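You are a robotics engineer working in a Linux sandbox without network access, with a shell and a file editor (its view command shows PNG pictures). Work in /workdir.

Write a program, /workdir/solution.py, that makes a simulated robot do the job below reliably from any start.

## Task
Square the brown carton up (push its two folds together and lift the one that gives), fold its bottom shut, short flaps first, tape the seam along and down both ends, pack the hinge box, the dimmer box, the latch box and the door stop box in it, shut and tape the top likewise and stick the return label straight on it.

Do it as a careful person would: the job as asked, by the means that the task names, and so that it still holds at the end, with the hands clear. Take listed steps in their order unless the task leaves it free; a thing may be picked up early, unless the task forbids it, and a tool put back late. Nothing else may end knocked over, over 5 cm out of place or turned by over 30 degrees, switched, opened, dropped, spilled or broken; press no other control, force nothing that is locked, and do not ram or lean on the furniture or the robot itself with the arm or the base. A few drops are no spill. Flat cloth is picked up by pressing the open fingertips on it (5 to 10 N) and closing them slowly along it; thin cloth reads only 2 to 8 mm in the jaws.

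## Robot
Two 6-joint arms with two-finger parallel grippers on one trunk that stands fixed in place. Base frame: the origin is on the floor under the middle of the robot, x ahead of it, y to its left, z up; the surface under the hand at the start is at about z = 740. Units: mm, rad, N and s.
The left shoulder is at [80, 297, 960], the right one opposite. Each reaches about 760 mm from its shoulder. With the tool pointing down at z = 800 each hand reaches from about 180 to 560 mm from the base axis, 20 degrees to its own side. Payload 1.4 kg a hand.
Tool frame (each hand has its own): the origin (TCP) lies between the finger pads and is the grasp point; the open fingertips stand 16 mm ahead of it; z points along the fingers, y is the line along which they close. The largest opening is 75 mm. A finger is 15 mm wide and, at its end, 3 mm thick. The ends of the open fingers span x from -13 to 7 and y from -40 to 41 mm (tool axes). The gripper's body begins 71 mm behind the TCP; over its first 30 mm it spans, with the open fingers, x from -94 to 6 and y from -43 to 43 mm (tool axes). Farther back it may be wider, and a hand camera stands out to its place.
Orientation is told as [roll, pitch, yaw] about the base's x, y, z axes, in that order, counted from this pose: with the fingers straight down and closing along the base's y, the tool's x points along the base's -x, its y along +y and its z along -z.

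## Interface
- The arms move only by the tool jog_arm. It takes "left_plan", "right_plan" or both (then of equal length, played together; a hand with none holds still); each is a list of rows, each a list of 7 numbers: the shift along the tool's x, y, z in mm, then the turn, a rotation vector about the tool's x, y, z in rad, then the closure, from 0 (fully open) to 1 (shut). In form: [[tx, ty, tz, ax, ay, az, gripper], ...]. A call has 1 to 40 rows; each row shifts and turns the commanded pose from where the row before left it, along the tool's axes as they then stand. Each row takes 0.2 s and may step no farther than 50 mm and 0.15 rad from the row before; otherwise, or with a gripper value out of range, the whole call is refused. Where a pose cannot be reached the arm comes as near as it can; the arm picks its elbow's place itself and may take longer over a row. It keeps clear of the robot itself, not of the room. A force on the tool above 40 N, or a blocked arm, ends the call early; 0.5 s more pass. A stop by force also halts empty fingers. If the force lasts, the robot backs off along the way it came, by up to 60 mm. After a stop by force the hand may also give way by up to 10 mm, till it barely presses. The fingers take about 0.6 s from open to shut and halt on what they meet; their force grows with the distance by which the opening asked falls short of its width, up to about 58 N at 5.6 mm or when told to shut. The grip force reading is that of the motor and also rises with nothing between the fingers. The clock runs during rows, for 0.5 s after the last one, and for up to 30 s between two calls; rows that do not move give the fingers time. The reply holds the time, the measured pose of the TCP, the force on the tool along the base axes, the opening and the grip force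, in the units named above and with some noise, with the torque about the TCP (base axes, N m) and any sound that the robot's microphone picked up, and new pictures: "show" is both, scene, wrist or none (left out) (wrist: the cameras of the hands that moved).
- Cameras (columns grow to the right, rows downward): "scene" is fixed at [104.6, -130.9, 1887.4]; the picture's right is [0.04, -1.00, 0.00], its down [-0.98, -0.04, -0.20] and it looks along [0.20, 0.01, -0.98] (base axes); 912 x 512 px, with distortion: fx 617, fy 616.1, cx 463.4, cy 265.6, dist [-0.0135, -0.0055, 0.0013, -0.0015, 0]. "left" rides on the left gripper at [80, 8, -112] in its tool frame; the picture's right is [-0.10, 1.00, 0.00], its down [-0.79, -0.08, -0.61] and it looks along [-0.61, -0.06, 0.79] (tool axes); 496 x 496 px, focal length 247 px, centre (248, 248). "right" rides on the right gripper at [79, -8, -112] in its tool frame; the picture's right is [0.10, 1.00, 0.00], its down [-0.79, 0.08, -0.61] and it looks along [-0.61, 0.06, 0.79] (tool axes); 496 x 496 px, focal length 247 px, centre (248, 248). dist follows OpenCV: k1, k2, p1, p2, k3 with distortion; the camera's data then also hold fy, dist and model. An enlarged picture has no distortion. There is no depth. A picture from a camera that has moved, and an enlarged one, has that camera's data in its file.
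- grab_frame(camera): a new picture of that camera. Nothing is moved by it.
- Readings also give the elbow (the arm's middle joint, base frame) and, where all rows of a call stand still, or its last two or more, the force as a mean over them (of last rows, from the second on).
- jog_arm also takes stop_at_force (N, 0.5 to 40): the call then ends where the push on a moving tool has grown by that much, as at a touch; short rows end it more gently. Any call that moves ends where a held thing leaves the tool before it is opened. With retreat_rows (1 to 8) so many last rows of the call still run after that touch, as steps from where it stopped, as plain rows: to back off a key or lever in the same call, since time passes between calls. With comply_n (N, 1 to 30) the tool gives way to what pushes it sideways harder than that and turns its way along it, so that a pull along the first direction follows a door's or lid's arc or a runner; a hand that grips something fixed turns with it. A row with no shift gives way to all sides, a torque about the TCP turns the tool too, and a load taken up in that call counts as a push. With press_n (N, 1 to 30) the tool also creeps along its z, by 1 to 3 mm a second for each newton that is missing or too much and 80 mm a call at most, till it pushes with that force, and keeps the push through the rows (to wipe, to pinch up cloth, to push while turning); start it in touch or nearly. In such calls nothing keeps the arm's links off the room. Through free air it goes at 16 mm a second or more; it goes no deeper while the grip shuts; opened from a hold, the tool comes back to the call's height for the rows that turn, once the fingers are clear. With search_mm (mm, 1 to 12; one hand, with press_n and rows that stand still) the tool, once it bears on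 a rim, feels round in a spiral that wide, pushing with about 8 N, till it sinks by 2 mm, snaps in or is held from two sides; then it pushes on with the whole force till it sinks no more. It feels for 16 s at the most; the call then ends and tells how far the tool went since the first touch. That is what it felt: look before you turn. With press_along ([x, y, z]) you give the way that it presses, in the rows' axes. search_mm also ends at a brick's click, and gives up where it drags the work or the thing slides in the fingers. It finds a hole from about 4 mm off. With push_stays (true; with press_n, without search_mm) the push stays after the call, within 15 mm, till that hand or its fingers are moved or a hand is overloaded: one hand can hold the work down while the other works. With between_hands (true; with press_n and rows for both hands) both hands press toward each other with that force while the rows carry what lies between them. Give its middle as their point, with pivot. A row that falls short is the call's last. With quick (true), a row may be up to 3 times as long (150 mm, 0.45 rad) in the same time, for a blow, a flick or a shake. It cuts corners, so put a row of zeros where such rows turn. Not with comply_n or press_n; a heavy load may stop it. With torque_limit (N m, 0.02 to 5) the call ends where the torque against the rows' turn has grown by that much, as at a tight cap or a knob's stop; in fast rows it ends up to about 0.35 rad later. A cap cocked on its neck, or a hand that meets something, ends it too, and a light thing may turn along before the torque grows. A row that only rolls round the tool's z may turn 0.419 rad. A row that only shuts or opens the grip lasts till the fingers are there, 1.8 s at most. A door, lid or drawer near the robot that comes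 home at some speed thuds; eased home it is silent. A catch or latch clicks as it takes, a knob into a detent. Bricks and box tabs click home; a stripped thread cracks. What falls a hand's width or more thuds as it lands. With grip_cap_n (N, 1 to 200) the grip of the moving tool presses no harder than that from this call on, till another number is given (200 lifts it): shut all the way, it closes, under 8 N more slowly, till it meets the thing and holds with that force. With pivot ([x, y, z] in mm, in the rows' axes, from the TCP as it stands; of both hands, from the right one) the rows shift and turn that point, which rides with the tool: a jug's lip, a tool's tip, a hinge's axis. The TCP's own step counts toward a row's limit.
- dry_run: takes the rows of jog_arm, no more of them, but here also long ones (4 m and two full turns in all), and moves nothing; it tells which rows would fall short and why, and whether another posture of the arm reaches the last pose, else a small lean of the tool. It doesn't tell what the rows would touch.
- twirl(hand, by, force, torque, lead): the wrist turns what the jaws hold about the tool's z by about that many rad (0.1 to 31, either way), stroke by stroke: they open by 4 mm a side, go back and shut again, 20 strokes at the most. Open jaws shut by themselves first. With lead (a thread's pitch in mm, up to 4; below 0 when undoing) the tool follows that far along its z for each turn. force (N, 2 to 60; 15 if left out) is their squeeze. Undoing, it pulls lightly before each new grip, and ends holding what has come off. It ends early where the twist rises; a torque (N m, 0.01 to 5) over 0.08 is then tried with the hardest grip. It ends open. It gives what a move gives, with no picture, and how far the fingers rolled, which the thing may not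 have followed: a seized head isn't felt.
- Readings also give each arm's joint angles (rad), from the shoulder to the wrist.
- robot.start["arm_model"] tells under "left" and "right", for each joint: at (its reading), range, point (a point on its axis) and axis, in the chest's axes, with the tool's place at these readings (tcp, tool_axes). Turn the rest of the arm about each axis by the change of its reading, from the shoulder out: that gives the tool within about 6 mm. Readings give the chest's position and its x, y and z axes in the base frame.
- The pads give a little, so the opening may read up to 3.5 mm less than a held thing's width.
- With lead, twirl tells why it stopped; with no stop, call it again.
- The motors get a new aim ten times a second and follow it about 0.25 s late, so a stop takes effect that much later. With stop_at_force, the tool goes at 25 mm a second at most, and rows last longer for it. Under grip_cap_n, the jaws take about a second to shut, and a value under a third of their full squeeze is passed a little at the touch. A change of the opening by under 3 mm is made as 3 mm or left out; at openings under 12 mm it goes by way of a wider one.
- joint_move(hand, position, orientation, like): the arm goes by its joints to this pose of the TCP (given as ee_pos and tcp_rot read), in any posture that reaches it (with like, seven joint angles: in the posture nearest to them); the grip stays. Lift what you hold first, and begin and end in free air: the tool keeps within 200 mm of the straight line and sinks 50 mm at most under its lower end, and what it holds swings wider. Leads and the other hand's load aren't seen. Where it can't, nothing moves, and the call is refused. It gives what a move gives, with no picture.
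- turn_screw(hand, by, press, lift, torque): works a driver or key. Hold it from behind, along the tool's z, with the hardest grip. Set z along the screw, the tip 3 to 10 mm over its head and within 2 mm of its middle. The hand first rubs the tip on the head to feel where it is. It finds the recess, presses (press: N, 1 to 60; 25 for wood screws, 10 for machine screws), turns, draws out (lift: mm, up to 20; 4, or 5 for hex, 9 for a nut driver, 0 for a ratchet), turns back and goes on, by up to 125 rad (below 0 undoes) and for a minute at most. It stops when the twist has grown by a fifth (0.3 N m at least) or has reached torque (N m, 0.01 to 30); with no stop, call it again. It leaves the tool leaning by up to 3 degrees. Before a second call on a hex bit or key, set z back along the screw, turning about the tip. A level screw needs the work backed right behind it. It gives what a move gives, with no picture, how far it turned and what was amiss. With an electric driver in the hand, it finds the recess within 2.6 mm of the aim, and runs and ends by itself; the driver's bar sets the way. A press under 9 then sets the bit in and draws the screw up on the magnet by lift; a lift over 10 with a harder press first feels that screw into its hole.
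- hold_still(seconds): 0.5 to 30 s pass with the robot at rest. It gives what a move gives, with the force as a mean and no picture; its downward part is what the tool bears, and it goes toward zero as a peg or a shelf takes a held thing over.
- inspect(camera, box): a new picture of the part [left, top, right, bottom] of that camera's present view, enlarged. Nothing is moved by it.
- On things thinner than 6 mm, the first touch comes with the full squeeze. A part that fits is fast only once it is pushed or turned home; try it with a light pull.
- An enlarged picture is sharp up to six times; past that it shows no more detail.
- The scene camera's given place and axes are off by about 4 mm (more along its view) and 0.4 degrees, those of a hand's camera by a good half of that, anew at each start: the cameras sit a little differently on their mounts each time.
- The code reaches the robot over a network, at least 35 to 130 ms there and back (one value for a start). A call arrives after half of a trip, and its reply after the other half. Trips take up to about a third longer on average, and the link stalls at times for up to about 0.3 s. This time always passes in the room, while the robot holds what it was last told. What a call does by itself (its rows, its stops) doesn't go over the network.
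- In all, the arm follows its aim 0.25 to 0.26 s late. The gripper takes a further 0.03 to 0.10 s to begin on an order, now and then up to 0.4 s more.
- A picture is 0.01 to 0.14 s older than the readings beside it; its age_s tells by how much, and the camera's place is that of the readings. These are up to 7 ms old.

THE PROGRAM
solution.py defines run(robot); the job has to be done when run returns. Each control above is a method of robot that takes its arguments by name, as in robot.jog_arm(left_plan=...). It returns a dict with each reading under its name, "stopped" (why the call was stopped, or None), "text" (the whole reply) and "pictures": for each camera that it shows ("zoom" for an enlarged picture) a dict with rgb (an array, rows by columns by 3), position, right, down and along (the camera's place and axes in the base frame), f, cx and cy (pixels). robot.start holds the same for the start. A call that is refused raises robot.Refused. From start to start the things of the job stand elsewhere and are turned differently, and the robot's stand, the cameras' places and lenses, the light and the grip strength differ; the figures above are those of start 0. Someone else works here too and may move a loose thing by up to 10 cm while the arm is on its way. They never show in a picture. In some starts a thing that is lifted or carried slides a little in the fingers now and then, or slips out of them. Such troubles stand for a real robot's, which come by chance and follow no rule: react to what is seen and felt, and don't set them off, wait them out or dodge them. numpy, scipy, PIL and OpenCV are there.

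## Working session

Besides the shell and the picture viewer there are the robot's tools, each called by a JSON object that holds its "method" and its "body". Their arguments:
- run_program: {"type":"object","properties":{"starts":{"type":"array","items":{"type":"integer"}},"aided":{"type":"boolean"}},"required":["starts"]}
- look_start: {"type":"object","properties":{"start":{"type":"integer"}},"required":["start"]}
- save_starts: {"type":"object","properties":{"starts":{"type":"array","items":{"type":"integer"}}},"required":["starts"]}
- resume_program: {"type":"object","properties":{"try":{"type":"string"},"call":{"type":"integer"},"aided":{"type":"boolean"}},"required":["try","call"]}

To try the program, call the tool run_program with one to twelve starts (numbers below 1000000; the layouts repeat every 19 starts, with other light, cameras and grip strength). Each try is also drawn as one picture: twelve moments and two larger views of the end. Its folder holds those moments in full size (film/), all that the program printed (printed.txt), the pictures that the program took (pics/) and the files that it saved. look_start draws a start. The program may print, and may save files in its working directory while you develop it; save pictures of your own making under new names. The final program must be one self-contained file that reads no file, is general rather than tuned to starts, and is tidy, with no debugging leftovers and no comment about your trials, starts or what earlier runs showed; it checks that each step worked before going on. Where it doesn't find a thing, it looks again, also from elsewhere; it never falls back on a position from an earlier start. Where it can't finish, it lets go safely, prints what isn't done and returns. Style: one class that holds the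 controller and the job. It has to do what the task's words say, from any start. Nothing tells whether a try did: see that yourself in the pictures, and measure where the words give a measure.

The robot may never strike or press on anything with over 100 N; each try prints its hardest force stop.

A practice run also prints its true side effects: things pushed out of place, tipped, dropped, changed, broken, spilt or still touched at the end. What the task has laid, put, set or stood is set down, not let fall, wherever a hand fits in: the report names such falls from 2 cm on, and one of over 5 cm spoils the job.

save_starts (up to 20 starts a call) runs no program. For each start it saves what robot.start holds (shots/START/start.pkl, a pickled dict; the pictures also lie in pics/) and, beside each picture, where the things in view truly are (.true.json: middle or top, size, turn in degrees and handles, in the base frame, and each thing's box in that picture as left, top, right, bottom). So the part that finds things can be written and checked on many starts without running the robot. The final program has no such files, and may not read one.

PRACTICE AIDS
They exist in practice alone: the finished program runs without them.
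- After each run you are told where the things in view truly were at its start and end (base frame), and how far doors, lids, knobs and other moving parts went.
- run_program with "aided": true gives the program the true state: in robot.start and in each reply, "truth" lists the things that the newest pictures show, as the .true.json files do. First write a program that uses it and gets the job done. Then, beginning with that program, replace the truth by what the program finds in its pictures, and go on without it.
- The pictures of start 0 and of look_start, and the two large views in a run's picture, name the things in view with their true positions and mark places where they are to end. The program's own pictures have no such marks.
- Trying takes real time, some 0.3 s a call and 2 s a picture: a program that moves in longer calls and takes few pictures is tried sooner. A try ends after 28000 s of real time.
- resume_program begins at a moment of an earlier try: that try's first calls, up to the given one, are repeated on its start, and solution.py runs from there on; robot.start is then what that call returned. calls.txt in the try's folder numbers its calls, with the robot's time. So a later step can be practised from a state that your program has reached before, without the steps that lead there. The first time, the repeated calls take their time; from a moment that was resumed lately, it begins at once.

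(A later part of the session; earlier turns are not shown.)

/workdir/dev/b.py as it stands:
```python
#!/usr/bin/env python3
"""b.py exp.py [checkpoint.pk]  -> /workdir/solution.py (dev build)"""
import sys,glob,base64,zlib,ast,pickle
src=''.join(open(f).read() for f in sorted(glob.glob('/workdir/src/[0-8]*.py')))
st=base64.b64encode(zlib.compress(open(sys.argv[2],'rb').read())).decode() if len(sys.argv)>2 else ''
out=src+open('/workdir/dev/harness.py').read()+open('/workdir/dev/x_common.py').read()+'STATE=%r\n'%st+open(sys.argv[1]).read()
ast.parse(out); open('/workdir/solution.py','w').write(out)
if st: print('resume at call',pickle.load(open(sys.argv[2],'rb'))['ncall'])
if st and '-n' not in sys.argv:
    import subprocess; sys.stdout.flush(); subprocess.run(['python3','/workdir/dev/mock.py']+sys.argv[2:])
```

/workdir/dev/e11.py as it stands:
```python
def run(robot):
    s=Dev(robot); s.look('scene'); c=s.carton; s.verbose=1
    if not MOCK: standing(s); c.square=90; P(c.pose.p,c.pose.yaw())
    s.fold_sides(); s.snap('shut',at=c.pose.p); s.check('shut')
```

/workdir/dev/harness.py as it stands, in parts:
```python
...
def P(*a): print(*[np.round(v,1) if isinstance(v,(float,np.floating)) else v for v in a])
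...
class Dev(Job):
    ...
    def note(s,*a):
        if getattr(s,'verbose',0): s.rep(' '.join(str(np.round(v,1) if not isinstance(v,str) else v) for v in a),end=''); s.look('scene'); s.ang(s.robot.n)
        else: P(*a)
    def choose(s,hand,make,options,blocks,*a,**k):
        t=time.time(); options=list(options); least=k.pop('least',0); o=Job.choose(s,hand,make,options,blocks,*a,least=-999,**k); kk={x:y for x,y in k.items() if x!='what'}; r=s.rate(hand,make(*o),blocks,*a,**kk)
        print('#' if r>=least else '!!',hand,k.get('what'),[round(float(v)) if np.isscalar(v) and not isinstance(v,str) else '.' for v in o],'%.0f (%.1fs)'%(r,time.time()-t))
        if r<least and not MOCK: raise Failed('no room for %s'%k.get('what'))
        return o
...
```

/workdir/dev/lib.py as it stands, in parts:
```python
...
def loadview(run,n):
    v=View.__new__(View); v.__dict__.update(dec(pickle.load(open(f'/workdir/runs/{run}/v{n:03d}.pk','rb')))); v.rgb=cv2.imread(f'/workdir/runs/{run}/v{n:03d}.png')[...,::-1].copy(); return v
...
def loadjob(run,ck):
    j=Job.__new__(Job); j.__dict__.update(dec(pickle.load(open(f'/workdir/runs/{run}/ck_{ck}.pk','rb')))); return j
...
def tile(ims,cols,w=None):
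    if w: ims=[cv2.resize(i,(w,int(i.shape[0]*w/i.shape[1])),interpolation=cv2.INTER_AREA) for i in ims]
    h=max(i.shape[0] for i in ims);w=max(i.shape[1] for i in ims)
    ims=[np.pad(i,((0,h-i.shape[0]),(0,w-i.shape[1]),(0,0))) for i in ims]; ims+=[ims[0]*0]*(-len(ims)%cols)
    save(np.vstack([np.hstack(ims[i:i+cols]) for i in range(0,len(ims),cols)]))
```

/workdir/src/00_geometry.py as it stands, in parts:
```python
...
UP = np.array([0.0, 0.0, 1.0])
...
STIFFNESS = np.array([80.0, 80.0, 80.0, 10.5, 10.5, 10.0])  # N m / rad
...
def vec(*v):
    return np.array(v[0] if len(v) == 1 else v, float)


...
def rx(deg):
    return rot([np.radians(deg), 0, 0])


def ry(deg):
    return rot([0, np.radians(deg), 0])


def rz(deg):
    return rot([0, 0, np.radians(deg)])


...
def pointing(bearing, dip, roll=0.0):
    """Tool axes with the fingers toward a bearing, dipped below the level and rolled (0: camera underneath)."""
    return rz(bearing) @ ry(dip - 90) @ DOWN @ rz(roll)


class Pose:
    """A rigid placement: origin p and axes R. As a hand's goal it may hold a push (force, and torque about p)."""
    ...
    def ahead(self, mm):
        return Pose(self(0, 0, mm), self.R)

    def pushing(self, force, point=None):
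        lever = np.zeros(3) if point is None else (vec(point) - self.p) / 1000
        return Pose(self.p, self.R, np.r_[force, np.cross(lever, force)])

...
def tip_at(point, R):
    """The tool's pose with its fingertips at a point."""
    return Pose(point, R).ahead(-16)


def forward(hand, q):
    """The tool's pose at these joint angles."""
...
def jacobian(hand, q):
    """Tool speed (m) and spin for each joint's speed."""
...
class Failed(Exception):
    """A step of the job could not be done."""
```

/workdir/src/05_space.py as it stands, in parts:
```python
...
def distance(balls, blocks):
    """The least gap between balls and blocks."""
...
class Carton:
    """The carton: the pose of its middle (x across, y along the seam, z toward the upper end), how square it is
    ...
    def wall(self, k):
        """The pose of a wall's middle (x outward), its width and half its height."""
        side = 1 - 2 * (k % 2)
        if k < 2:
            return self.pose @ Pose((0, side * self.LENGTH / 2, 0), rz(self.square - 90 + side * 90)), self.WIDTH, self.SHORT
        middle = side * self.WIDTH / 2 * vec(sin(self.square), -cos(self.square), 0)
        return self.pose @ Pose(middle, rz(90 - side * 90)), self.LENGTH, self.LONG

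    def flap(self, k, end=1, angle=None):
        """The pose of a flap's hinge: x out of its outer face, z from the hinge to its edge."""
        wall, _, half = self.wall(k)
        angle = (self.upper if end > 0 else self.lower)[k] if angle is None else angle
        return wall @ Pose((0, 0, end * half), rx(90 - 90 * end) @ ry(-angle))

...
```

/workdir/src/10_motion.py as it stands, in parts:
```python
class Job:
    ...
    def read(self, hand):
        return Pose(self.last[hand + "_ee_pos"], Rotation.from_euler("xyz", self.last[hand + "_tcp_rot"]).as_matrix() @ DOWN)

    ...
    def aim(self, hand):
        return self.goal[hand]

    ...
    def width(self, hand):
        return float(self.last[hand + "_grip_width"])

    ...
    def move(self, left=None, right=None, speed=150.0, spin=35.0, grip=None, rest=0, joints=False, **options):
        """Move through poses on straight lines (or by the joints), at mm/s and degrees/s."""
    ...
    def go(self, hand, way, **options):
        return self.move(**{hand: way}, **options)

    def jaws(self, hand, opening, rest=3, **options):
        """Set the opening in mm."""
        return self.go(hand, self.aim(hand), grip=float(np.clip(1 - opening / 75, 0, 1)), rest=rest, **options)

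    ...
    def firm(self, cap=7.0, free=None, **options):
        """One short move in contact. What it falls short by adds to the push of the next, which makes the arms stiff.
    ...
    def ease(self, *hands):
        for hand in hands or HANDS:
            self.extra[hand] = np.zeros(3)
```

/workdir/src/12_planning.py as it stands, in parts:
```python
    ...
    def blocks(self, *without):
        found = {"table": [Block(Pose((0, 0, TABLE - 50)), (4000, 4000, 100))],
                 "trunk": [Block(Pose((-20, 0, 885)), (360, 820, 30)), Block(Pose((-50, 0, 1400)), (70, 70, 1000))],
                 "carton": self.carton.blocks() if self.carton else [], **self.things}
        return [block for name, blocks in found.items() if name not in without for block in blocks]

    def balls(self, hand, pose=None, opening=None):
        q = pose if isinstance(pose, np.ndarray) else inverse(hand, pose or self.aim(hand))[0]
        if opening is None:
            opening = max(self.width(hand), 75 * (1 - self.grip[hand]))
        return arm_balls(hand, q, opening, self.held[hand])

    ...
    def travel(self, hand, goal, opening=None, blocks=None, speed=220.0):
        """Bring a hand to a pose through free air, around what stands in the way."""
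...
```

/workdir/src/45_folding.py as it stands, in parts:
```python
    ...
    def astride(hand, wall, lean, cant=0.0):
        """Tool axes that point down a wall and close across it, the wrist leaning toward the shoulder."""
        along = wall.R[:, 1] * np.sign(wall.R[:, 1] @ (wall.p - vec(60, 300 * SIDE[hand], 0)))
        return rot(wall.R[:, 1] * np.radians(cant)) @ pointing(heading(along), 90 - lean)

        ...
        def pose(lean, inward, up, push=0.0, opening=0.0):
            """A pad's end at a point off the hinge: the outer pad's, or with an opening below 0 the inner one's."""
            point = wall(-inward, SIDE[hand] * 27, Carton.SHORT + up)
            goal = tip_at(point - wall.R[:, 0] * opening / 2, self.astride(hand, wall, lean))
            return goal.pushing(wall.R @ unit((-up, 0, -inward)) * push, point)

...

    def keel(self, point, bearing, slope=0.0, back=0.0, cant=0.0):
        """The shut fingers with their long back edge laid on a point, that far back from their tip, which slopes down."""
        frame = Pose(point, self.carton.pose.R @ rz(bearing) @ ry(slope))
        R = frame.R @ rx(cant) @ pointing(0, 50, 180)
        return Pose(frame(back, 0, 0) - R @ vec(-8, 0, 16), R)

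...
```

```bash
cd /workdir && cat > dev/ft.py <<'E'
exec(open('/workdir/dev/lib.py').read())
run,h,yaw=sys.argv[1],sys.argv[2],float(sys.argv[3]); a,b=map(int,sys.argv[4:6])
for l in open(f'/workdir/runs/{run}/k.txt'):
    n,hh,qs,qr,F,T=json.loads(l)
    if hh==h and a<=n<=b:
        J=jacobian(h,vec(qr)); tau=STIFFNESS*(vec(qs)-vec(qr)); w=np.linalg.solve(J.T,tau); p=forward(h,vec(qr)); C=rz(-yaw)
        f3=np.linalg.lstsq(J[:3].T/vec(1,1,1,.2,.2,.2)[:,None],tau/vec(1,1,1,.2,.2,.2),rcond=None)[0]
        P(n,'defl F',C@w[:3],'T',C@w[3:]*100,'tcpF',C@f3,'read',-C@vec(F),-C@vec(T)*100,'dq',np.degrees(vec(qs)-vec(qr)))
E
python3 dev/ft.py 043_start8 left 35 153 172; python3 dev/ft.py 041_start8 left 35 148 172
```

```text
154 defl F [ 2.2 -6.   3.4] T [176.2  56.3  10.9] tcpF [ 1.   0.1 -0.9] read [ 3.5 -7.4  4.3] [-7.1 -8.4  7. ] dq [ 0.3  0.7 -0.4  0.3  1.2 -0.5]
155 defl F [-1.6  0.  -0.8] T [  1.7 -47.2  14.4] tcpF [ 0.6  0.5 -0.2] read [-1.8  2.7 -2.3] [-2.3 -3.3  0. ] dq [ 0.3  0.   0.2  0.2  1.1 -0.2]
157 defl F [-1.  -4.  -0.3] T [105.1  15.8  20.6] tcpF [-0.9 -0.  -2.4] read [-4.4  0.8 -5.1] [ -7.8 -12.9  11. ] dq [ 0.7  0.9  0.3  2.  -0.6  0.1]
159 defl F [-1.8 -6.9 -3.3] T [142.2  18.1  49.7] tcpF [-1.2 -1.3 -5.9] read [-4.9  0.1 -8.2] [ -5.7 -20.4  14. ] dq [ 1.1  2.2  1.   3.6 -2.4 -0.1]
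161 defl F [ -1.3  -6.8 -11.3] T [ 43.9 -29.4  36.7] tcpF [  0.6  -4.5 -11.4] read [ -1.8  -4.7 -13.9] [ -6.5 -28.4  20. ] dq [ 1.   3.6  2.4  4.1 -5.3 -0. ]
163 defl F [  0.4  -9.9 -14.5] T [ 51.1 -19.1  53.3] tcpF [  2.   -6.7 -14.5] read [ -1.4  -5.7 -13.7] [ -6.1 -34.8  21. ] dq [ 0.8  4.7  2.9  5.6 -8.5 -0. ]
166 defl F [  1.4  -4.  -17.9] T [-50.2 -82.6 -33.4] tcpF [  2.4  -5.4 -15.2] read [ -0.6  -3.3 -15.6] [ -6.6 -32.   17. ] dq [ 0.4  4.7  3.9  8.2 -8.2  0.1]
168 defl F [  2.   -3.4 -20.7] T [ -66.5 -111.8  -48.9] tcpF [  2.6  -5.1 -17. ] read [  0.7  -5.4 -17.9] [ -2.6 -42.1  28. ] dq [ 0.2  5.3  4.5 10.7 -9.   0.5]
171 defl F [ 1.3 -0.4  0.4] T [ 14.6  22.5 -21. ] tcpF [ 0.  -0.7 -0.6] read [0.5 2.  0.7] [ 1.5  3.9 -9. ] dq [-0.2  0.  -0.1  0.2 -0.8 -0.8]
148 defl F [ 4.4 -4.8  4.8] T [199.3  73.2 -70.2] tcpF [ 0.5  0.6 -0.4] read [-0.1  1.4 -0.8] [-4.7  2.  -3. ] dq [ 0.   0.5 -0.6  0.9  0.7 -0.9]
149 defl F [ 2.9 -3.3  2.7] T [138.5  44.5 -47.4] tcpF [ 0.4  0.8 -0.4] read [-1.5  1.9 -1.9] [-7.  -1.2  0. ] dq [ 0.   0.4 -0.4  1.   0.8 -0.8]
150 defl F [ 2.1 -2.6  2.1] T [115.7  25.7 -36.1] tcpF [ 0.6  0.7 -0.5] read [-0.9  1.5 -1.6] [-14.4 -11.9  -1. ] dq [ 0.1  0.3 -0.3  0.8  1.  -0.9]
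157 defl F [-0.8 -1.3 -6.9] T [ -37.4 -114.2  -33.1] tcpF [ 1.2 -1.8 -4.4] read [-1.  -1.3 -6.2] [-26.1 -72.1 -40. ] dq [ 0.6  1.4  1.4  2.3 -1.6 -2.9]
159 defl F [-3.5 -1.  -6.8] T [  3.3 -52.2  14. ] tcpF [-2.   0.4 -5.7] read [-4.2  0.3 -6.6] [  6.3 -15.4   2. ] dq [ 0.9  1.7  1.8  5.3 -2.8  0. ]
161 defl F [-2.  -1.4 -6.1] T [ 28.5   2.5 -11. ] tcpF [-2.6 -0.6 -6.8] read [-2.2 -0.5 -3.1] [ 20.2   7.9 -13. ] dq [ 0.7  1.8  1.7  5.7 -4.4  0.4]
163 defl F [-1.  -1.9 -7.1] T [ 19.4  52.1 -32.5] tcpF [-3.9 -2.  -8.2] read [-4.7 -3.6 -4.1] [ 3.3 22.1  7. ] dq [ 0.7  2.1  1.9  6.  -5.8  1.6]
166 defl F [ 3. -3. -2.] T [ 94.5  65.7 -40.6] tcpF [-0.7  0.  -3.8] read [ 0.1 -4.7 -2.3] [-3.3  2.3  1. ] dq [-0.2  1.2  0.6  3.1 -0.9 -0.4]
168 defl F [ 2.9 -2.3 -1.9] T [ 64.9  39.7 -36.1] tcpF [ 0.5 -0.3 -3.1] read [-1.8 -0.3 -1.7] [0.6 0.8 3. ] dq [-0.3  1.   0.4  1.6  0.6 -0.7]
170 defl F [ 1.9 -2.  -3.9] T [ 20.6  14.1 -21.2] tcpF [ 0.8 -1.4 -4.2] read [ 1.  -0.9 -1.6] [10.2 11.1 -2. ] dq [-0.2  1.1  0.7  1.1  0.8 -0.8]
```

```bash
cd /workdir && python3 - <<'E'
p='src/45_folding.py'; s=open(p).read()
s=s[:s.index('    def keel(self')]+'''    def keel(self, cant):
        """The shut right fingers with their long back edge level on both short flaps."""
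        R = self.carton.pose.R @ rz(90) @ rx(cant) @ pointing(0, 50, 180)
        return Pose(self.carton.pose(-22, 52, Carton.SHORT + 1) - R @ vec(-8, 0, 16), R)

    def on_side(self, k, y, R, angle, opening=0.0, push=0.0, slant=0.0):
        """The outer pad's end on a long flap, pushing down on it at a slant toward the seam."""
        side = 1 - 2 * (k % 2)
        point = self.carton.flap(k, 1, angle)(min(opening, 2), side * y, 66)
        outward = R[:, 1] * np.sign(side * R[:, 1] @ self.carton.pose.R[:, 0])
        force = self.carton.pose.R @ ry(side * slant) @ UP * -push
        return tip_at(point - outward * opening / 2, R).pushing(force, point)

    def pin(self, y, lean=30):
        """The left hand's open fingertips on both long flaps, either side of the seam."""
        return tip_at(self.carton.pose(0, y, Carton.HALF[2] + 3), self.carton.pose.R @ pointing(-90, 90 - lean))

    def fold_sides(self):
        carton, around = self.carton, self.blocks("carton")

        def far(lean, angle, tilt, *push):
            return self.on_side(2, 88, carton.pose.R @ ry(-tilt) @ pointing(-90, 90 - lean), angle, *push)

        def near(lean, cant, angle, *push):
            return self.on_side(3, -20, self.astride("right", carton.wall(3)[0], lean, cant), angle, *push)

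        cant, = self.choose("right", lambda cant: [self.keel(cant) + up * UP for up in (100, 0)], product((0, -8, -14)),
                            around + carton.blocks()[6:8], 0, enough=4, least=-8, what="the short flaps")
        lean, = self.choose("left", lambda lean: [far(lean, *a) for a in ((0, 0), (48, 48), (90, 0))], product((42, 36, 30, 24)),
                            around, 20, enough=6, what="the far flap")
        keel = self.keel(cant)
        self.travel("left", far(lean, 0, 0) + 45 * UP, 50)
        self.go("left", far(lean, 0, 0), speed=70)
        self.jaws("left", 0, grip_cap_n=200)
        if self.width("left") < 1.0:
            raise Failed("a long flap was missed")
        self.travel("right", keel + 100 * UP, 0)
        self.go("right", [keel + 15 * UP, keel.pushing(-3 * UP, keel(-50, 0, -20))], speed=70)
        for angle in (0, 10, 20, 30, 40, 48):
            self.firm(left=far(lean, angle, angle, 0, 10, 10), cap=5)
            self.note("far", angle)
        for angle, tilt, opening in ((50, 48, 14), (56, 36, 24), (64, 24, 24), (72, 10, 20), (82, 0, 10), (90, 0, 0), (90, 0, 0)):
            self.firm(left=far(lean, angle, tilt, opening, 10, (90 - angle) / 3), grip=1 - opening / 75, cap=6)
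            self.note("far", angle)
            if angle == 56:
                self.go("right", [keel + 15 * UP, keel + 95 * UP])
        self.ease()
        carton.upper[2], hold = 90, far(lean, 90, 0, 0, 15) + 4 * UP
        self.go("left", hold)
        option = self.choose("right", lambda *o: [near(*o, 0, 50) + 40 * UP] + [near(*o, a, 30) for a in (0, 45, 90)],
                             product((20, 30, 40), (0, 15, 30)), around, 40, self.balls("left"), enough=6, what="the near flap")
        self.travel("right", near(*option, -12, 50) + 40 * UP, 50)
        self.go("right", near(*option, -12, 50), speed=70)
        for angle in (0, 8, 16, 26, 38, 50, 64, 78, 90, 90):
            goal = near(*option, angle, 40, min(10, 2 + angle / 7), 0.7 * (90 - angle))
            self.firm(right=goal, left=hold.pushing(-goal.push[:3] * (0.7, 0.7, 0) - 15 * UP, hold(0, 0, 16)), free={"left": UP},
                      grip={"right": 1 - 40 / 75})
            self.note("near", angle)
        self.ease()
        carton.upper[3] = 90
'''
open(p,'w').write(s)
E
python3 dev/b.py dev/e11.py runs/037_start8/ck_shifted.pk
```

```text
resume at call 145
# right the short flaps [-8] 2 (0.0s)
# left the far flap [42] 6 (0.0s)
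# right the near flap [20, 30] 6 (0.0s)
mock: 42 s
```

{"method": "resume_program", "body": {"try": "037_start8", "call": 145, "aided": true}}

```text
start 8: the program ran to its end; ended at 216 s after 58 calls; force stops 0; side effects: returns back bottom is still touched; picture: runs/044_start8/film.png
truly, at the start (base frame, mm): brown carton middle [353.0, 120.0, 742.0], turned -89.0 degrees; hinge box middle [352.0, 436.0, 754.0], turned -103.0 degrees; brown carton inside top [308.0, 119.0, 828.0], turned -89.0 degrees; dimmer box middle [543.0, 418.0, 759.0], turned -9.0 degrees; latch box middle [405.0, 316.0, 756.0], turned 115.0 degrees; door stop box middle [550.0, 297.0, 757.0], turned -1.0 degrees; return label middle [464.0, -403.0, 815.0], turned -89.0 degrees; brown carton back bottom flap middle [262.0, -52.0, 752.0], turned to 0.0 degrees (shut 90.0, open 0.0); brown carton back wall middle [356.0, -50.0, 752.0], turned to 178.0 degrees (shut 90.0, open 0.0); brown carton front bottom flap middle [259.0, 118.0, 742.0], turned to 0.0 degrees (shut 90.0, open 0.0); brown carton left bottom flap middle [262.0, 153.0, 749.0], turned to 0.0 degrees (shut 90.0, open 0.0); brown carton back top flap middle [450.0, -48.0, 752.0], turned to 0.0 degrees (shut 90.0, open 0.0); brown carton left wall middle [352.0, 155.0, 749.0], turned to 2.0 degrees (shut 90.0, open 0.0); brown carton front top flap middle [447.0, 122.0, 742.0], turned to 0.0 degrees (shut 90.0, open 0.0); brown carton left top flap middle [442.0, 157.0, 749.0], turned to 0.0 degrees (shut 90.0, open 0.0); red tape gun middle [379.0, -271.0, 769.0], turned 3.0 degrees
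truly, at the end (base frame, mm): brown carton middle [334.0, -115.0, 878.0], turned -53.0 degrees; hinge box middle [352.0, 436.0, 754.0], turned -103.0 degrees; brown carton inside top [403.0, -62.0, 922.0], turned -53.0 degrees; dimmer box middle [543.0, 418.0, 759.0], turned -9.0 degrees; latch box middle [405.0, 316.0, 756.0], turned 115.0 degrees; door stop box middle [550.0, 297.0, 757.0], turned -1.0 degrees; return label middle [464.0, -403.0, 815.0], turned -89.0 degrees; brown carton back bottom flap middle [468.0, -15.0, 970.0], turned to 9.6 degrees (shut 90.0, open 0.0); brown carton right bottom flap middle [452.0, -125.0, 932.0], turned to 81.6 degrees (shut 90.0, open 0.0); brown carton left bottom flap middle [355.0, 0.0, 931.0], turned to 78.4 degrees (shut 90.0, open 0.0); brown carton back wall middle [474.0, -13.0, 876.0], turned to 91.1 degrees (shut 90.0, open 0.0); brown carton front bottom flap middle [334.0, -113.0, 972.0], turned to 0.0 degrees (shut 90.0, open 0.0); brown carton left wall middle [330.0, 33.0, 875.0], turned to 88.9 degrees (shut 90.0, open 0.0); brown carton right wall middle [478.0, -161.0, 879.0], turned to 88.9 degrees (shut 90.0, open 0.0); brown carton back top flap middle [482.0, -8.0, 784.0], turned to -13.7 degrees (shut 90.0, open 0.0); brown carton front top flap middle [337.0, -115.0, 785.0], turned to 4.7 degrees (shut 90.0, open 0.0)
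truly, parts that move: brown carton back bottom flap turns from 90 (shut) to 0 (open) degrees: 0 at the start, -5.6 to 54.3 on the way, 9.6 at the end; brown carton back wall turns from 90 (shut) to 0 (open) degrees: 178 at the start, 91.1 to 178 on the way, 91.1 at the end; brown carton front bottom flap turns from 90 (shut) to 0 (open) degrees: 0 at the start, -0.7 to 0.1 on the way, 0 at the end; brown carton left bottom flap turns from 90 (shut) to 0 (open) degrees: 0 at the start, 0 to 92.2 on the way, 78.4 at the end; brown carton back top flap turns from 90 (shut) to 0 (open) degrees: 0 at the start, -13.7 to 0.9 on the way, -13.7 at the end; brown carton left wall turns from 90 (shut) to 0 (open) degrees: 2 at the start, 2 to 88.9 on the way, 88.9 at the end; brown carton front top flap turns from 90 (shut) to 0 (open) degrees: 0 at the start, -0.2 to 5.4 on the way, 4.7 at the end; brown carton left top flap turns from 90 (shut) to 0 (open) degrees: 0 at the start, 0 to 0 on the way, -0 at the end
 160 Bbf=29 lbf=92 lw=87 rbf=94 (341,-68,876) -55.0
far 40 |l e(-3,-4,-1) P(0,1,-10) w3 |r e(0,-2,-4) P(0,0,-3) w0   162 Bbf=39 lbf=92 lw=88 rbf=94 (342,-68,876) -55.0
far 48 |l e(-2,-3,-2) P(0,1,-10) w3 |r e(0,-2,-4) P(0,0,-3) w0   164 Bbf=47 lbf=92 lw=88 rbf=94 (342,-67,876) -55.0
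far 50 |l e(-2,6,-11) P(0,1,-10) w14 |r e(-1,-3,-4) P(0,0,-3) w0   166 Bbf=50 lbf=92 lw=88 rbf=94 (341,-68,876) -55.0
far 56 |l e(1,9,-6) P(0,1,-8) w25 |r e(-1,-3,-3) P(0,0,-3) w0   168 Bbf=49 ftf=2 lbf=92 lw=88 rbf=94 (340,-69,876) -55.0
far 64 |l e(2,11,-2) P(-1,1,-8) w25 |r e(1,-2,-3) P(0,0,0) w0   171 Bbf=54 lbf=86 lw=88 rbf=88 (339,-70,876) -55.0
far 72 |l e(8,14,10) P(0,0,-8) w21 |r e(1,-2,-3) P(0,0,0) w0   173 Bbf=47 lbf=85 lw=88 rbf=88 (339,-71,876) -55.0
far 82 |l e(30,-2,34) P(1,-2,-11) w11 |r e(1,-2,-3) P(0,0,0) w0   175 Bbf=24 Btf=-3 lbf=79 lw=87 rbf=88 (350,-97,876) -52.0
far 90 |l e(31,-8,40) P(1,-4,-15) w4 |r e(1,-2,-3) P(0,0,0) w0   177 Bbf=10 Btf=-7 lbf=78 lw=88 rbf=86 (344,-112,876) -52.0
far 90 |l e(32,-8,37) P(0,-3,-15) w4 |r e(1,-2,-3) P(0,0,0) w0   179 Bbf=10 Btf=-7 lbf=78 lw=88 rbf=86 (344,-112,876) -52.0
# right the near flap [20, 30] 6 (0.0s)
near 0 |l e(31,-7,30) P(-1,-1,-15) w4 |r e(5,3,1) P(1,1,-1) w40   184 Bbf=10 Btf=-7 lbf=78 lw=88 rbf=86 (344,-112,876) -52.0
near 8 |l e(26,-7,28) P(-7,2,-15) w4 |r e(4,1,0) P(1,1,-1) w40   186 Bbf=10 Btf=-10 lbf=78 lw=88 rbf=85 (340,-114,877) -52.0
near 16 |l e(23,-7,27) P(-8,2,-15) w4 |r e(4,1,-2) P(2,1,-2) w40   188 Bbf=10 Btf=-12 lbf=78 lw=88 rbf=84 (337,-115,878) -52.0
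near 26 |l e(22,-7,26) P(-8,2,-15) w4 |r e(2,1,-5) P(1,1,-3) w40   190 Bbf=10 Btf=-12 lbf=78 lw=88 rbf=83 (336,-115,878) -52.0
near 38 |l e(21,-7,27) P(-8,2,-15) w4 |r e(-2,-3,-11) P(1,1,-3) w40   192 Bbf=10 ftf=5 lbf=78 lw=88 rbf=83 (335,-116,878) -52.0
near 50 |l e(21,-7,26) P(-8,2,-15) w4 |r e(-7,-6,-15) P(0,0,-4) w40   194 Bbf=10 ftf=5 lbf=78 lw=88 rbf=83 (335,-116,878) -52.0
near 64 |l e(21,-7,26) P(-8,3,-15) w4 |r e(-12,-9,-18) P(-1,0,-4) w40   196 Bbf=10 Btf=-13 ftf=5 lbf=78 lw=88 rbf=82 (334,-115,878) -53.0
near 78 |l e(21,-6,26) P(-7,3,-15) w4 |r e(-16,-13,-20) P(-1,-1,-4) w40   198 Bbf=10 Btf=-13 ftf=5 lbf=78 lw=88 rbf=82 (334,-115,878) -53.0
near 90 |l e(22,-5,24) P(-6,4,-15) w4 |r e(-16,-11,-17) P(-1,-1,-3) w40   200 Bbf=9 Btf=-13 ftf=4 lbf=78 lw=88 rbf=81 (334,-115,878) -53.0
near 90 |l e(22,-5,24) P(-6,4,-15) w4 |r e(-10,-6,-14) P(0,0,-3) w40   202 Bbf=9 Btf=-13 ftf=4 lbf=78 lw=88 rbf=81 (334,-115,878) -53.0
CK shut call 203 t=216
```

```bash
cd /workdir && python3 - <<'E'
p='src/45_folding.py'; s=open(p).read()
s=s[:s.index('        for angle in (0, 10, 20, 30, 40, 48):')]+'''        self.go("left", [far(lean, angle, angle, 0, 9, 10) for angle in range(0, 51, 5)], speed=60, spin=25)
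        self.note("far")
        self.go("right", [keel + 15 * UP, keel + 95 * UP])
        carton.upper[2], hold = 50, self.aim("left")
        option = self.choose("right", lambda *o: [near(*o, 0, 50) + 40 * UP] + [near(*o, a, 30) for a in (0, 45, 90)],
                             product((20, 30, 40), (0, 15, 30)), around, 40, self.balls("left"), enough=6, what="the near flap")
        self.travel("right", near(*option, -12, 50) + 40 * UP, 50)
        self.go("right", near(*option, -12, 50), speed=70)
        for angle in (0, 8, 16, 26, 38, 50, 64, 78, 90, 90):
            opening = 24 if angle < 70 else 0
            goal = near(*option, angle, opening, min(8, 2 + angle / 9), 0.8 * (90 - angle))
            self.firm(right=goal, left=hold.pushing(hold.push[:3] - goal.push[:3] * (0.7, 0.7, 0)), grip={"right": 1 - opening / 75})
            self.note("near", angle)
        self.ease()
        self.move(right=near(*option, 90, 0, 11) + 3 * UP, left=[far(lean, angle, angle, 0, 8) for angle in (55, 60, 65, 70)], speed=60, spin=25)
        self.note("far")
        for angle, tilt, opening in ((72, 68, 10), (72, 50, 20), (74, 30, 24), (76, 10, 26), (84, 0, 40), (90, 0, 44)):
            self.firm(left=far(lean, angle, tilt, opening, 7, 0.8 * (90 - angle)), grip=1 - opening / 75, cap=6)
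            self.note("far", angle)
        self.ease()
        self.move(left=far(lean, 90, 0, 44, 16), right=self.aim("right").ahead(0) + 60 * UP, speed=60)
        self.note("pin")
        carton.upper[2:] = 90
'''
s=s.replace("((0, 0), (48, 48), (90, 0))","((0, 0), (48, 48), (70, 70), (90, 0))")
open(p,'w').write(s)
E
python3 dev/b.py dev/e11.py runs/037_start8/ck_shifted.pk
```

```text
resume at call 145
# right the short flaps [-8] 2 (0.0s)
# left the far flap [42] 6 (0.0s)
# right the near flap [30, 30] 6 (0.0s)
mock: 42 s
```

{"method": "resume_program", "body": {"try": "037_start8", "call": 145, "aided": true}}

```text
start 8: the program ran to its end; ended at 217 s after 49 calls; force stops 0; side effects: returns front bottom is still touched; returns left bottom is still touched; picture: runs/045_start8/film.png
truly, at the start (base frame, mm): brown carton middle [353.0, 120.0, 742.0], turned -89.0 degrees; hinge box middle [352.0, 436.0, 754.0], turned -103.0 degrees; brown carton inside top [308.0, 119.0, 828.0], turned -89.0 degrees; dimmer box middle [543.0, 418.0, 759.0], turned -9.0 degrees; latch box middle [405.0, 316.0, 756.0], turned 115.0 degrees; door stop box middle [550.0, 297.0, 757.0], turned -1.0 degrees; return label middle [464.0, -403.0, 815.0], turned -89.0 degrees; brown carton back bottom flap middle [262.0, -52.0, 752.0], turned to 0.0 degrees (shut 90.0, open 0.0); brown carton back wall middle [356.0, -50.0, 752.0], turned to 178.0 degrees (shut 90.0, open 0.0); brown carton front bottom flap middle [259.0, 118.0, 742.0], turned to 0.0 degrees (shut 90.0, open 0.0); brown carton left bottom flap middle [262.0, 153.0, 749.0], turned to 0.0 degrees (shut 90.0, open 0.0); brown carton back top flap middle [450.0, -48.0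, 752.0], turned to 0.0 degrees (shut 90.0, open 0.0); brown carton left wall middle [352.0, 155.0, 749.0], turned to 2.0 degrees (shut 90.0, open 0.0); brown carton front top flap middle [447.0, 122.0, 742.0], turned to 0.0 degrees (shut 90.0, open 0.0); brown carton left top flap middle [442.0, 157.0, 749.0], turned to 0.0 degrees (shut 90.0, open 0.0); red tape gun middle [379.0, -271.0, 769.0], turned 3.0 degrees
truly, at the end (base frame, mm): brown carton middle [371.0, -28.0, 879.0], turned -51.0 degrees; hinge box middle [352.0, 436.0, 754.0], turned -103.0 degrees; brown carton inside top [438.0, 25.0, 926.0], turned -51.0 degrees; dimmer box middle [543.0, 418.0, 759.0], turned -9.0 degrees; latch box middle [405.0, 316.0, 756.0], turned 115.0 degrees; door stop box middle [550.0, 297.0, 757.0], turned -1.0 degrees; return label middle [464.0, -403.0, 815.0], turned -89.0 degrees; brown carton front bottom flap middle [359.0, -40.0, 970.0], turned to -19.7 degrees (shut 90.0, open 0.0); brown carton left bottom flap middle [377.0, 104.0, 894.0], turned to 143.9 degrees (shut 90.0, open 0.0); brown carton left wall middle [360.0, 124.0, 883.0], turned to 92.4 degrees (shut 90.0, open 0.0); brown carton right bottom flap middle [484.0, -35.0, 932.0], turned to 82.8 degrees (shut 90.0, open 0.0); brown carton left top flap middle [361.0, 126.0, 793.0], turned to -0.2 degrees (shut 90.0, open 0.0); brown carton back bottom flap middle [481.0, 68.0, 968.0], turned to 36.9 degrees (shut 90.0, open 0.0); brown carton front top flap middle [367.0, -30.0, 786.0], turned to -8.8 degrees (shut 90.0, open 0.0); brown carton right wall middle [513.0, -66.0, 880.0], turned to 92.4 degrees (shut 90.0, open 0.0); brown carton back wall middle [502.0, 86.0, 883.0], turned to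 87.6 degrees (shut 90.0, open 0.0)
truly, parts that move: brown carton back bottom flap turns from 90 (shut) to 0 (open) degrees: 0 at the start, -5.6 to 77.2 on the way, 36.9 at the end; brown carton back wall turns from 90 (shut) to 0 (open) degrees: 178 at the start, 87.6 to 178 on the way, 87.6 at the end; brown carton front bottom flap turns from 90 (shut) to 0 (open) degrees: 0 at the start, -27.9 to 4.6 on the way, -19.7 at the end; brown carton left bottom flap turns from 90 (shut) to 0 (open) degrees: 0 at the start, 0 to 143.9 on the way, 143.9 at the end; brown carton back top flap turns from 90 (shut) to 0 (open) degrees: 0 at the start, 0 to 4.1 on the way, 4.1 at the end; brown carton left wall turns from 90 (shut) to 0 (open) degrees: 2 at the start, 2 to 92.4 on the way, 92.4 at the end; brown carton front top flap turns from 90 (shut) to 0 (open) degrees: 0 at the start, -20.6 to 0.6 on the way, -8.8 at the end; brown carton left top flap turns from 90 (shut) to 0 (open) degrees: 0 at the start, -0.4 to 0.2 on the way, -0.2 at the end
,-69,876) -55.0
# right the near flap [30, 30] 6 (0.0s)
near 0 |l e(-5,-8,-2) P(-2,-2,-9) w3 |r e(3,1,1) P(2,1,-1) w24   159 Bbf=50 fbf=2 lbf=85 lw=87 rbf=88 (342,-69,876) -55.0
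near 8 |l e(-3,-6,-2) P(-1,-1,-9) w3 |r e(0,-1,-1) P(2,1,-1) w24   161 Bbf=50 Btf=2 fbf=4 lbf=85 lw=87 rbf=88 (346,-68,877) -54.0
near 16 |l e(-1,-2,-2) P(-1,-1,-9) w3 |r e(-2,-2,0) P(2,2,-2) w24   163 Bbf=50 Btf=4 fbf=4 lbf=85 lw=87 rbf=88 (350,-65,877) -53.0
near 26 |l e(0,2,-2) P(-2,-1,-9) w3 |r e(-4,-5,-4) P(3,3,-3) w24   165 Bbf=50 fbf=4 ftf=-3 lbf=85 lw=87 rbf=88 (356,-61,876) -51.0
near 38 |l e(1,5,-2) P(-2,-1,-8) w3 |r e(-11,-9,-10) P(4,4,-5) w24   167 Bbf=50 fbf=4 ftf=-4 lbf=85 lw=87 rbf=88 (359,-59,876) -50.0
near 50 |l e(2,10,-2) P(-2,-2,-8) w3 |r e(-13,-9,-2) P(5,5,-7) w25   169 Bbf=50 fbf=4 ftf=-7 lbf=85 lw=87 rbf=88 (365,-53,876) -49.0
near 64 |l e(5,19,-3) P(-2,-2,-8) w3 |r e(-11,-5,8) P(6,6,-9) w26   171 Bbf=50 fbf=4 ftf=-14 lbf=85 lw=87 rbf=88 (374,-44,874) -47.0
near 78 |l e(5,22,-4) P(-3,-3,-8) w3 |r e(-25,-17,8) P(5,5,-11) w6   173 Bbf=51 fbf=-24 ftf=-20 lbf=85 lw=87 rbf=88 (378,-40,872) -45.0
near 90 |l e(5,22,-5) P(-4,-4,-7) w3 |r e(-26,-17,18) P(4,4,-12) w4   175 Bbf=51 fbf=-25 ftf=-20 lbf=85 lw=87 rbf=88 (378,-40,872) -45.0
near 90 |l e(5,21,-5) P(-5,-6,-7) w3 |r e(-26,-17,17) P(4,4,-12) w4   177 Bbf=51 fbf=-25 ftf=-20 lbf=85 lw=87 rbf=88 (378,-40,872) -45.0
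far |l e(11,26,8) P(0,0,-8) w5 |r e(-27,-19,13) P(0,0,-11) w4   179 Bbf=60 fbf=-26 ftf=-20 lbf=87 lw=88 rbf=88 (379,-39,872) -46.0
far 72 |l e(13,29,16) P(-1,-1,-7) w10 |r e(-26,-18,13) P(0,0,-11) w4   181 Bbf=56 fbf=-26 ftf=-20 lbf=86 lw=88 rbf=88 (380,-39,872) -46.0
far 72 |l e(6,24,-10) P(-4,-4,-8) w20 |r e(-26,-17,14) P(0,0,-11) w4   183 Bbf=77 fbf=-26 ftf=-20 lbf=88 lw=88 rbf=89 (380,-39,872) -46.0
far 74 |l e(-22,-8,-22) P(-6,-5,-7) w24 |r e(-22,-14,13) P(0,0,-11) w3   185 Bbf=38 fbf=-26 ftf=-20 lbf=107 lw=90 rbf=86 (385,-35,872) -48.0
far 76 |l e(-35,-4,-24) P(-4,-3,-5) w26 |r e(-17,-11,13) P(0,0,-11) w3   187 Bbf=37 fbf=-27 ftf=-20 lbf=106 lw=92 rbf=83 (391,-31,872) -50.0
far 84 |l e(-15,4,-16) P(0,-2,-4) w40 |r e(-16,-10,13) P(0,0,-11) w3   189 Bbf=37 fbf=-27 ftf=-20 lbf=106 lw=92 rbf=83 (393,-29,872) -51.0
far 90 |l e(-5,2,-7) P(1,-1,-2) w44 |r e(-14,-9,13) P(0,0,-11) w3   191 Bbf=37 fbf=-27 ftf=-20 lbf=106 lw=92 rbf=83 (396,-28,872) -52.0
pin |l e(-28,11,-35) P(0,0,-16) w44 |r e(-31,-7,-31) P(0,0,0) w3   193 Bbf=36 fbf=-19 ftf=-8 lbf=143 lw=92 rbf=82 (371,-28,879) -51.0
CK shut call 194 t=217
```

```bash
cd /workdir && cat > /tmp/a.py <<'E'
exec(open('/workdir/dev/lib.py').read())
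s=loadjob('037_start8','shifted'); carton=s.carton; carton.pose=Pose((418.5,-18.5,876),rz(35)); carton.square=90
for lean in (30,42,55):
  for y in (88,100):
    o=[]
    for tilt in (35,40,45,50,55):
        p=s.on_side(2,y,carton.pose.R@ry(-tilt)@pointing(-90,90-lean),tilt); d=[]
        for a in range(0,60,4): carton.upper[3]=a; d.append(distance(s.balls('left',p,3),[carton.blocks()[7]]))
        o.append(int(min(d)))
    print(lean,y,o)
ims=[loadview('045_start8',n).rgb[100:330,380:680] for n in (159,165)]
tile([cv2.resize(i,None,fx=2.3,fy=2.3,interpolation=cv2.INTER_CUBIC) for i in ims],2)
E
python3 /tmp/a.py
```

```text
30 88 [21, 10, -2, -16, -20]
30 100 [25, 11, -2, -15, -20]
42 88 [23, 10, -1, -12, -18]
42 100 [27, 16, 2, -12, -18]
55 88 [27, 15, 2, -5, -19]
55 100 [32, 21, 10, -2, -9]
```

View /tmp/m.png

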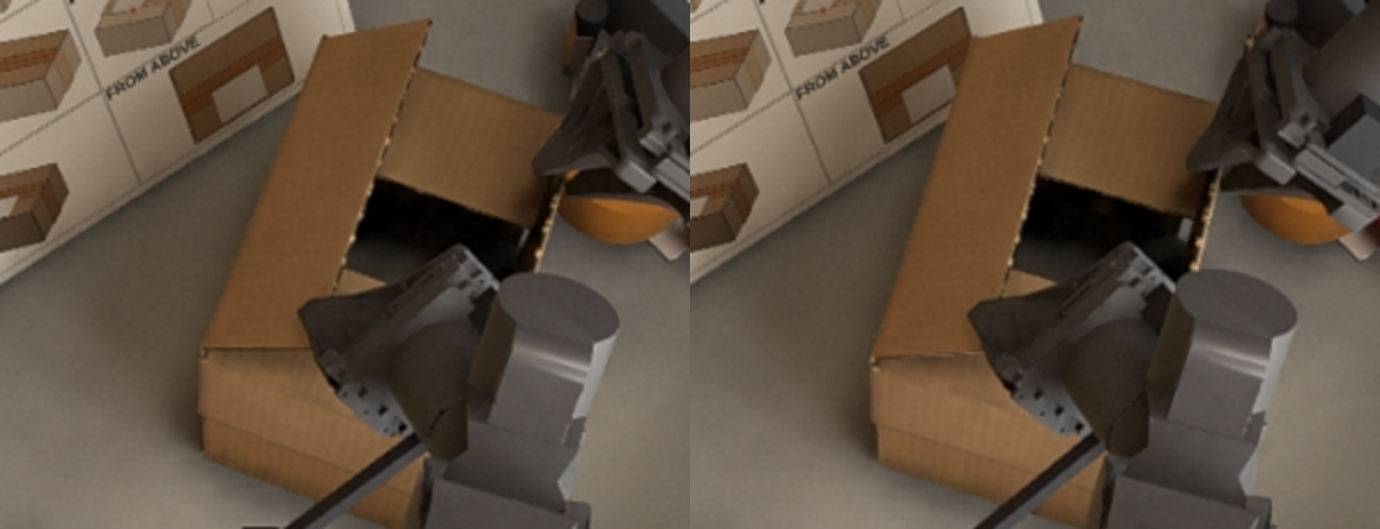

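```bash
cd /workdir && python3 - <<'E'
p='src/45_folding.py'; s=open(p).read()
s=s.replace("range(0, 51, 5)","range(0, 41, 5)").replace('carton.upper[2], hold = 50, self.aim("left")','carton.upper[2] = 40').replace("on_side(2, 88","on_side(2, 94")
s=s.replace('''            opening = 24 if angle < 70 else 0
''','''            opening, lead = 24 if angle < 70 else 0, np.interp(angle, (30, 90), (40, 64))
            hold = far(lean, lead, lead, 0, 9, 10)
''').replace("(55, 60, 65, 70)","(65, 70)").replace('around, 40, self.balls("left"), enough=6, what="the near','around, 40, np.vstack([self.balls("left", far(lean, a, a)) for a in (40, 70)]), enough=6, what="the near').replace("on_side(3, -20","on_side(3, -35")
open(p,'w').write(s)
E
python3 dev/b.py dev/e11.py runs/037_start8/ck_shifted.pk
```

```text
resume at call 145
# right the short flaps [-8] 2 (0.0s)
# left the far flap [42] 6 (0.0s)
# right the near flap [20, 15] 6 (0.0s)
mock: 41 s
```

{"method": "resume_program", "body": {"try": "037_start8", "call": 145, "aided": true}}

```text
start 8: the program ran to its end; ended at 214 s after 49 calls; force stops 0; side effects: returns front bottom is still touched; returns left bottom is still touched; picture: runs/046_start8/film.png
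truly, at the start (base frame, mm): brown carton middle [353.0, 120.0, 742.0], turned -89.0 degrees; hinge box middle [352.0, 436.0, 754.0], turned -103.0 degrees; brown carton inside top [308.0, 119.0, 828.0], turned -89.0 degrees; dimmer box middle [543.0, 418.0, 759.0], turned -9.0 degrees; latch box middle [405.0, 316.0, 756.0], turned 115.0 degrees; door stop box middle [550.0, 297.0, 757.0], turned -1.0 degrees; return label middle [464.0, -403.0, 815.0], turned -89.0 degrees; brown carton back bottom flap middle [262.0, -52.0, 752.0], turned to 0.0 degrees (shut 90.0, open 0.0); brown carton back wall middle [356.0, -50.0, 752.0], turned to 178.0 degrees (shut 90.0, open 0.0); brown carton front bottom flap middle [259.0, 118.0, 742.0], turned to 0.0 degrees (shut 90.0, open 0.0); brown carton left bottom flap middle [262.0, 153.0, 749.0], turned to 0.0 degrees (shut 90.0, open 0.0); brown carton back top flap middle [450.0, -48.0, 752.0], turned to 0.0 degrees (shut 90.0, open 0.0); brown carton left wall middle [352.0, 155.0, 749.0], turned to 2.0 degrees (shut 90.0, open 0.0); brown carton front top flap middle [447.0, 122.0, 742.0], turned to 0.0 degrees (shut 90.0, open 0.0); brown carton left top flap middle [442.0, 157.0, 749.0], turned to 0.0 degrees (shut 90.0, open 0.0); red tape gun middle [379.0, -271.0, 769.0], turned 3.0 degrees
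truly, at the end (base frame, mm): brown carton middle [375.0, -38.0, 888.0], turned -52.0 degrees; hinge box middle [352.0, 436.0, 754.0], turned -103.0 degrees; brown carton inside top [440.0, 18.0, 933.0], turned -52.0 degrees; dimmer box middle [543.0, 418.0, 759.0], turned -9.0 degrees; latch box middle [405.0, 316.0, 756.0], turned 115.0 degrees; door stop box middle [550.0, 297.0, 757.0], turned -1.0 degrees; return label middle [464.0, -403.0, 815.0], turned -89.0 degrees; brown carton front bottom flap middle [365.0, -35.0, 981.0], turned to -6.8 degrees (shut 90.0, open 0.0); brown carton left bottom flap middle [380.0, 97.0, 890.0], turned to 147.9 degrees (shut 90.0, open 0.0); brown carton left wall middle [366.0, 114.0, 878.0], turned to 92.4 degrees (shut 90.0, open 0.0); brown carton right bottom flap middle [485.0, -41.0, 947.0], turned to 83.8 degrees (shut 90.0, open 0.0); brown carton left top flap middle [371.0, 108.0, 788.0], turned to 0.1 degrees (shut 90.0, open 0.0); brown carton right wall middle [516.0, -77.0, 899.0], turned to 92.4 degrees (shut 90.0, open 0.0); brown carton back bottom flap middle [479.0, 62.0, 971.0], turned to 41.3 degrees (shut 90.0, open 0.0); brown carton back wall middle [507.0, 75.0, 889.0], turned to 87.6 degrees (shut 90.0, open 0.0); brown carton front top flap middle [370.0, -52.0, 796.0], turned to -18.3 degrees (shut 90.0, open 0.0)
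truly, parts that move: brown carton back bottom flap turns from 90 (shut) to 0 (open) degrees: 0 at the start, -5.6 to 53.5 on the way, 41.3 at the end; brown carton back wall turns from 90 (shut) to 0 (open) degrees: 178 at the start, 87.6 to 178 on the way, 87.6 at the end; brown carton front bottom flap turns from 90 (shut) to 0 (open) degrees: 0 at the start, -6.8 to 6.5 on the way, -6.8 at the end; brown carton left bottom flap turns from 90 (shut) to 0 (open) degrees: 0 at the start, 0 to 147.9 on the way, 147.9 at the end; brown carton back top flap turns from 90 (shut) to 0 (open) degrees: 0 at the start, 0 to 1 on the way, 0.3 at the end; brown carton left wall turns from 90 (shut) to 0 (open) degrees: 2 at the start, 2 to 92.4 on the way, 92.4 at the end; brown carton front top flap turns from 90 (shut) to 0 (open) degrees: 0 at the start, -40.1 to 1.2 on the way, -18.3 at the end; brown carton left top flap turns from 90 (shut) to 0 (open) degrees: 0 at the start, -3.8 to 0.2 on the way, 0.1 at the end
0,-3) w0   154 Bbf=38 lbf=91 lw=87 rbf=94 (341,-69,876) -55.0
# right the near flap [20, 15] 6 (0.0s)
near 0 |l e(-5,-7,-1) P(-2,-2,-9) w3 |r e(2,2,-1) P(2,1,-1) w24   159 Bbf=39 lbf=83 lw=87 rbf=88 (342,-69,876) -55.0
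near 8 |l e(-4,-5,-1) P(-2,-1,-9) w3 |r e(-1,-1,-1) P(2,1,-1) w24   161 Bbf=39 fbf=3 lbf=84 lw=87 rbf=88 (345,-68,877) -54.0
near 16 |l e(-1,-3,-1) P(-1,-1,-9) w3 |r e(-1,-3,-1) P(2,2,-2) w24   163 Bbf=40 fbf=4 lbf=84 lw=88 rbf=88 (351,-66,877) -53.0
near 26 |l e(-1,0,-2) P(-1,-1,-9) w3 |r e(-2,-4,1) P(3,2,-3) w24   165 Bbf=40 fbf=6 lbf=84 lw=88 rbf=88 (356,-64,876) -51.0
near 38 |l e(2,5,-2) P(-2,-1,-9) w3 |r e(-5,-7,-6) P(4,3,-5) w24   167 Bbf=43 fbf=6 lbf=84 lw=88 rbf=88 (362,-60,876) -50.0
near 50 |l e(2,9,-2) P(-2,-1,-9) w3 |r e(-9,-9,-9) P(4,3,-6) w24   169 Bbf=48 fbf=6 ftf=-2 lbf=85 lw=88 rbf=88 (367,-56,876) -48.0
near 64 |l e(3,10,3) P(-2,-2,-8) w3 |r e(-17,-14,-9) P(3,3,-6) w24   171 Bbf=50 fbf=6 ftf=-4 lbf=85 lw=88 rbf=88 (368,-54,876) -47.0
near 78 |l e(8,16,14) P(-2,-2,-9) w3 |r e(-16,-12,4) P(3,4,-6) w4   173 Bbf=51 fbf=-6 ftf=-22 lbf=85 lw=87 rbf=88 (382,-42,873) -46.0
near 90 |l e(10,16,20) P(-2,-3,-10) w4 |r e(-14,-12,12) P(4,4,-8) w4   175 Bbf=50 fbf=-5 ftf=-32 lbf=85 lw=87 rbf=88 (387,-38,870) -45.0
near 90 |l e(10,15,20) P(-3,-5,-12) w4 |r e(-15,-13,12) P(4,5,-11) w4   177 Bbf=50 fbf=-5 ftf=-32 lbf=85 lw=87 rbf=88 (387,-38,870) -45.0
far |l e(13,13,36) P(0,0,-8) w7 |r e(-15,-20,7) P(0,0,-11) w4   179 Bbf=45 fbf=-3 ftf=-35 lbf=85 ltf=-3 lw=88 rbf=88 (389,-44,869) -45.0
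far 72 |l e(15,13,40) P(-1,-1,-7) w10 |r e(-16,-21,6) P(0,0,-11) w4   181 Bbf=45 ftf=-38 lbf=84 ltf=-2 lw=87 rbf=88 (389,-45,868) -45.0
far 72 |l e(14,12,27) P(-3,-3,-11) w21 |r e(-15,-20,6) P(0,0,-11) w4   183 Bbf=53 fbf=2 ftf=-40 lbf=85 ltf=-2 lw=87 rbf=88 (389,-44,867) -45.0
far 74 |l e(-16,-7,-22) P(-3,-4,-12) w24 |r e(-15,-15,7) P(0,0,-11) w4   185 Bbf=42 ftf=-37 lbf=116 lw=88 rbf=88 (389,-38,868) -45.0
far 76 |l e(-30,-4,-26) P(-2,-2,-9) w26 |r e(-8,-7,8) P(0,0,-11) w3   187 Bbf=42 fbf=-3 ftf=-34 lbf=110 lw=92 rbf=84 (397,-29,869) -50.0
far 84 |l e(-14,3,-17) P(0,0,-7) w40 |r e(-5,-5,8) P(0,0,-11) w3   189 Bbf=42 fbf=-4 ftf=-33 lbf=110 lw=92 rbf=84 (401,-26,869) -51.0
far 90 |l e(-5,5,-10) P(1,1,-5) w44 |r e(-5,-5,8) P(0,0,-11) w3   191 Bbf=42 fbf=-4 ftf=-33 lbf=110 lw=92 rbf=84 (401,-26,869) -51.0
pin |l e(-24,6,-31) P(0,0,-16) w44 |r e(-25,-4,-26) P(0,0,0) w3   193 Bbf=41 fbf=-6 ftf=-18 lbf=147 lw=92 rbf=83 (375,-38,888) -52.0
CK shut call 194 t=214
```

```bash
cd /workdir && python3 - <<'E'
p='src/45_folding.py'; s=open(p).read()
s=s[:s.index('        self.go("left", [far(lean, angle, angle, 0, 9, 10) for')]+'''        self.go("left", [far(lean, angle, angle, 0, 9, 8) for angle in range(0, 43, 6)], speed=60, spin=25)
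        self.note("far")
        self.go("right", [keel + 15 * UP, keel + 95 * UP])
        carton.upper[2] = 42
        option = self.choose("right", lambda *o: [near(*o, 0) + 40 * UP] + [near(*o, a, 30) for a in (0, 45, 90)],
                             product((20, 30, 40), (0, 8)), around, 40, self.balls("left"), enough=6, what="the near flap")
        hold = near(*option, 0)
        self.travel("right", hold + 40 * UP, 50)
        self.go("right", hold, speed=70)
        self.jaws("right", 0, grip_cap_n=200)
        for angle, tilt, opening in ((42, 42, 0), (44, 42, 14), (50, 36, 22), (58, 26, 24), (68, 14, 24), (80, 0, 10), (90, 0, 0), (90, 0, 0)):
            goal = far(lean, angle, tilt, opening, 7, 0.85 * (90 - angle))
            self.firm(left=goal, right=hold.pushing(-goal.push[:3] * (0.7, 0.7, 0) - 4 * UP), grip={"left": 1 - opening / 75},
                      free={"right": UP})
            self.note("far", angle)
        self.ease()
        carton.upper[2], hold = 90, far(lean, 90, 0) + 3 * UP
        self.move(left=hold.pushing(-20 * UP, hold(0, 0, 16)), right=near(*option, 0))
        for angle in (0, 8, 16, 26, 38, 50, 64, 78, 90, 90):
            opening = 24 if angle < 70 else 0
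            goal = near(*option, angle, opening, min(8, 2 + angle / 8), 0.85 * (90 - angle))
            self.firm(right=goal, left=hold.pushing(-goal.push[:3] * (0.6, 0.6, 0) - 20 * UP, hold(0, 0, 16)),
                      grip={"right": 1 - opening / 75}, free={"left": UP})
            self.note("near", angle)
        self.ease()
        self.go("left", far(lean, 90, 0, 0, 8))
        self.go("left", far(lean, 90, -6, 44, 8), grip=1 - 44 / 75, speed=50, rest=1)
        self.move(left=far(lean, 90, 0, 44).pushing(-18 * UP, carton.pose(0, 94, 52)), right=self.aim("right").ahead(0) + 60 * UP, speed=60)
        self.note("pin")
        carton.upper[2:] = 90
'''
s=s.replace("on_side(3, -35","on_side(3, -20").replace("(48, 48), (70, 70), (90, 0)","(42, 42), (90, 0)")
open(p,'w').write(s)
E
python3 dev/b.py dev/e11.py runs/037_start8/ck_shifted.pk
```

```text
resume at call 145
# right the short flaps [-8] 2 (0.0s)
# left the far flap [42] 6 (0.0s)
# right the near flap [20, 8] 0 (0.0s)
mock: 49 s
```

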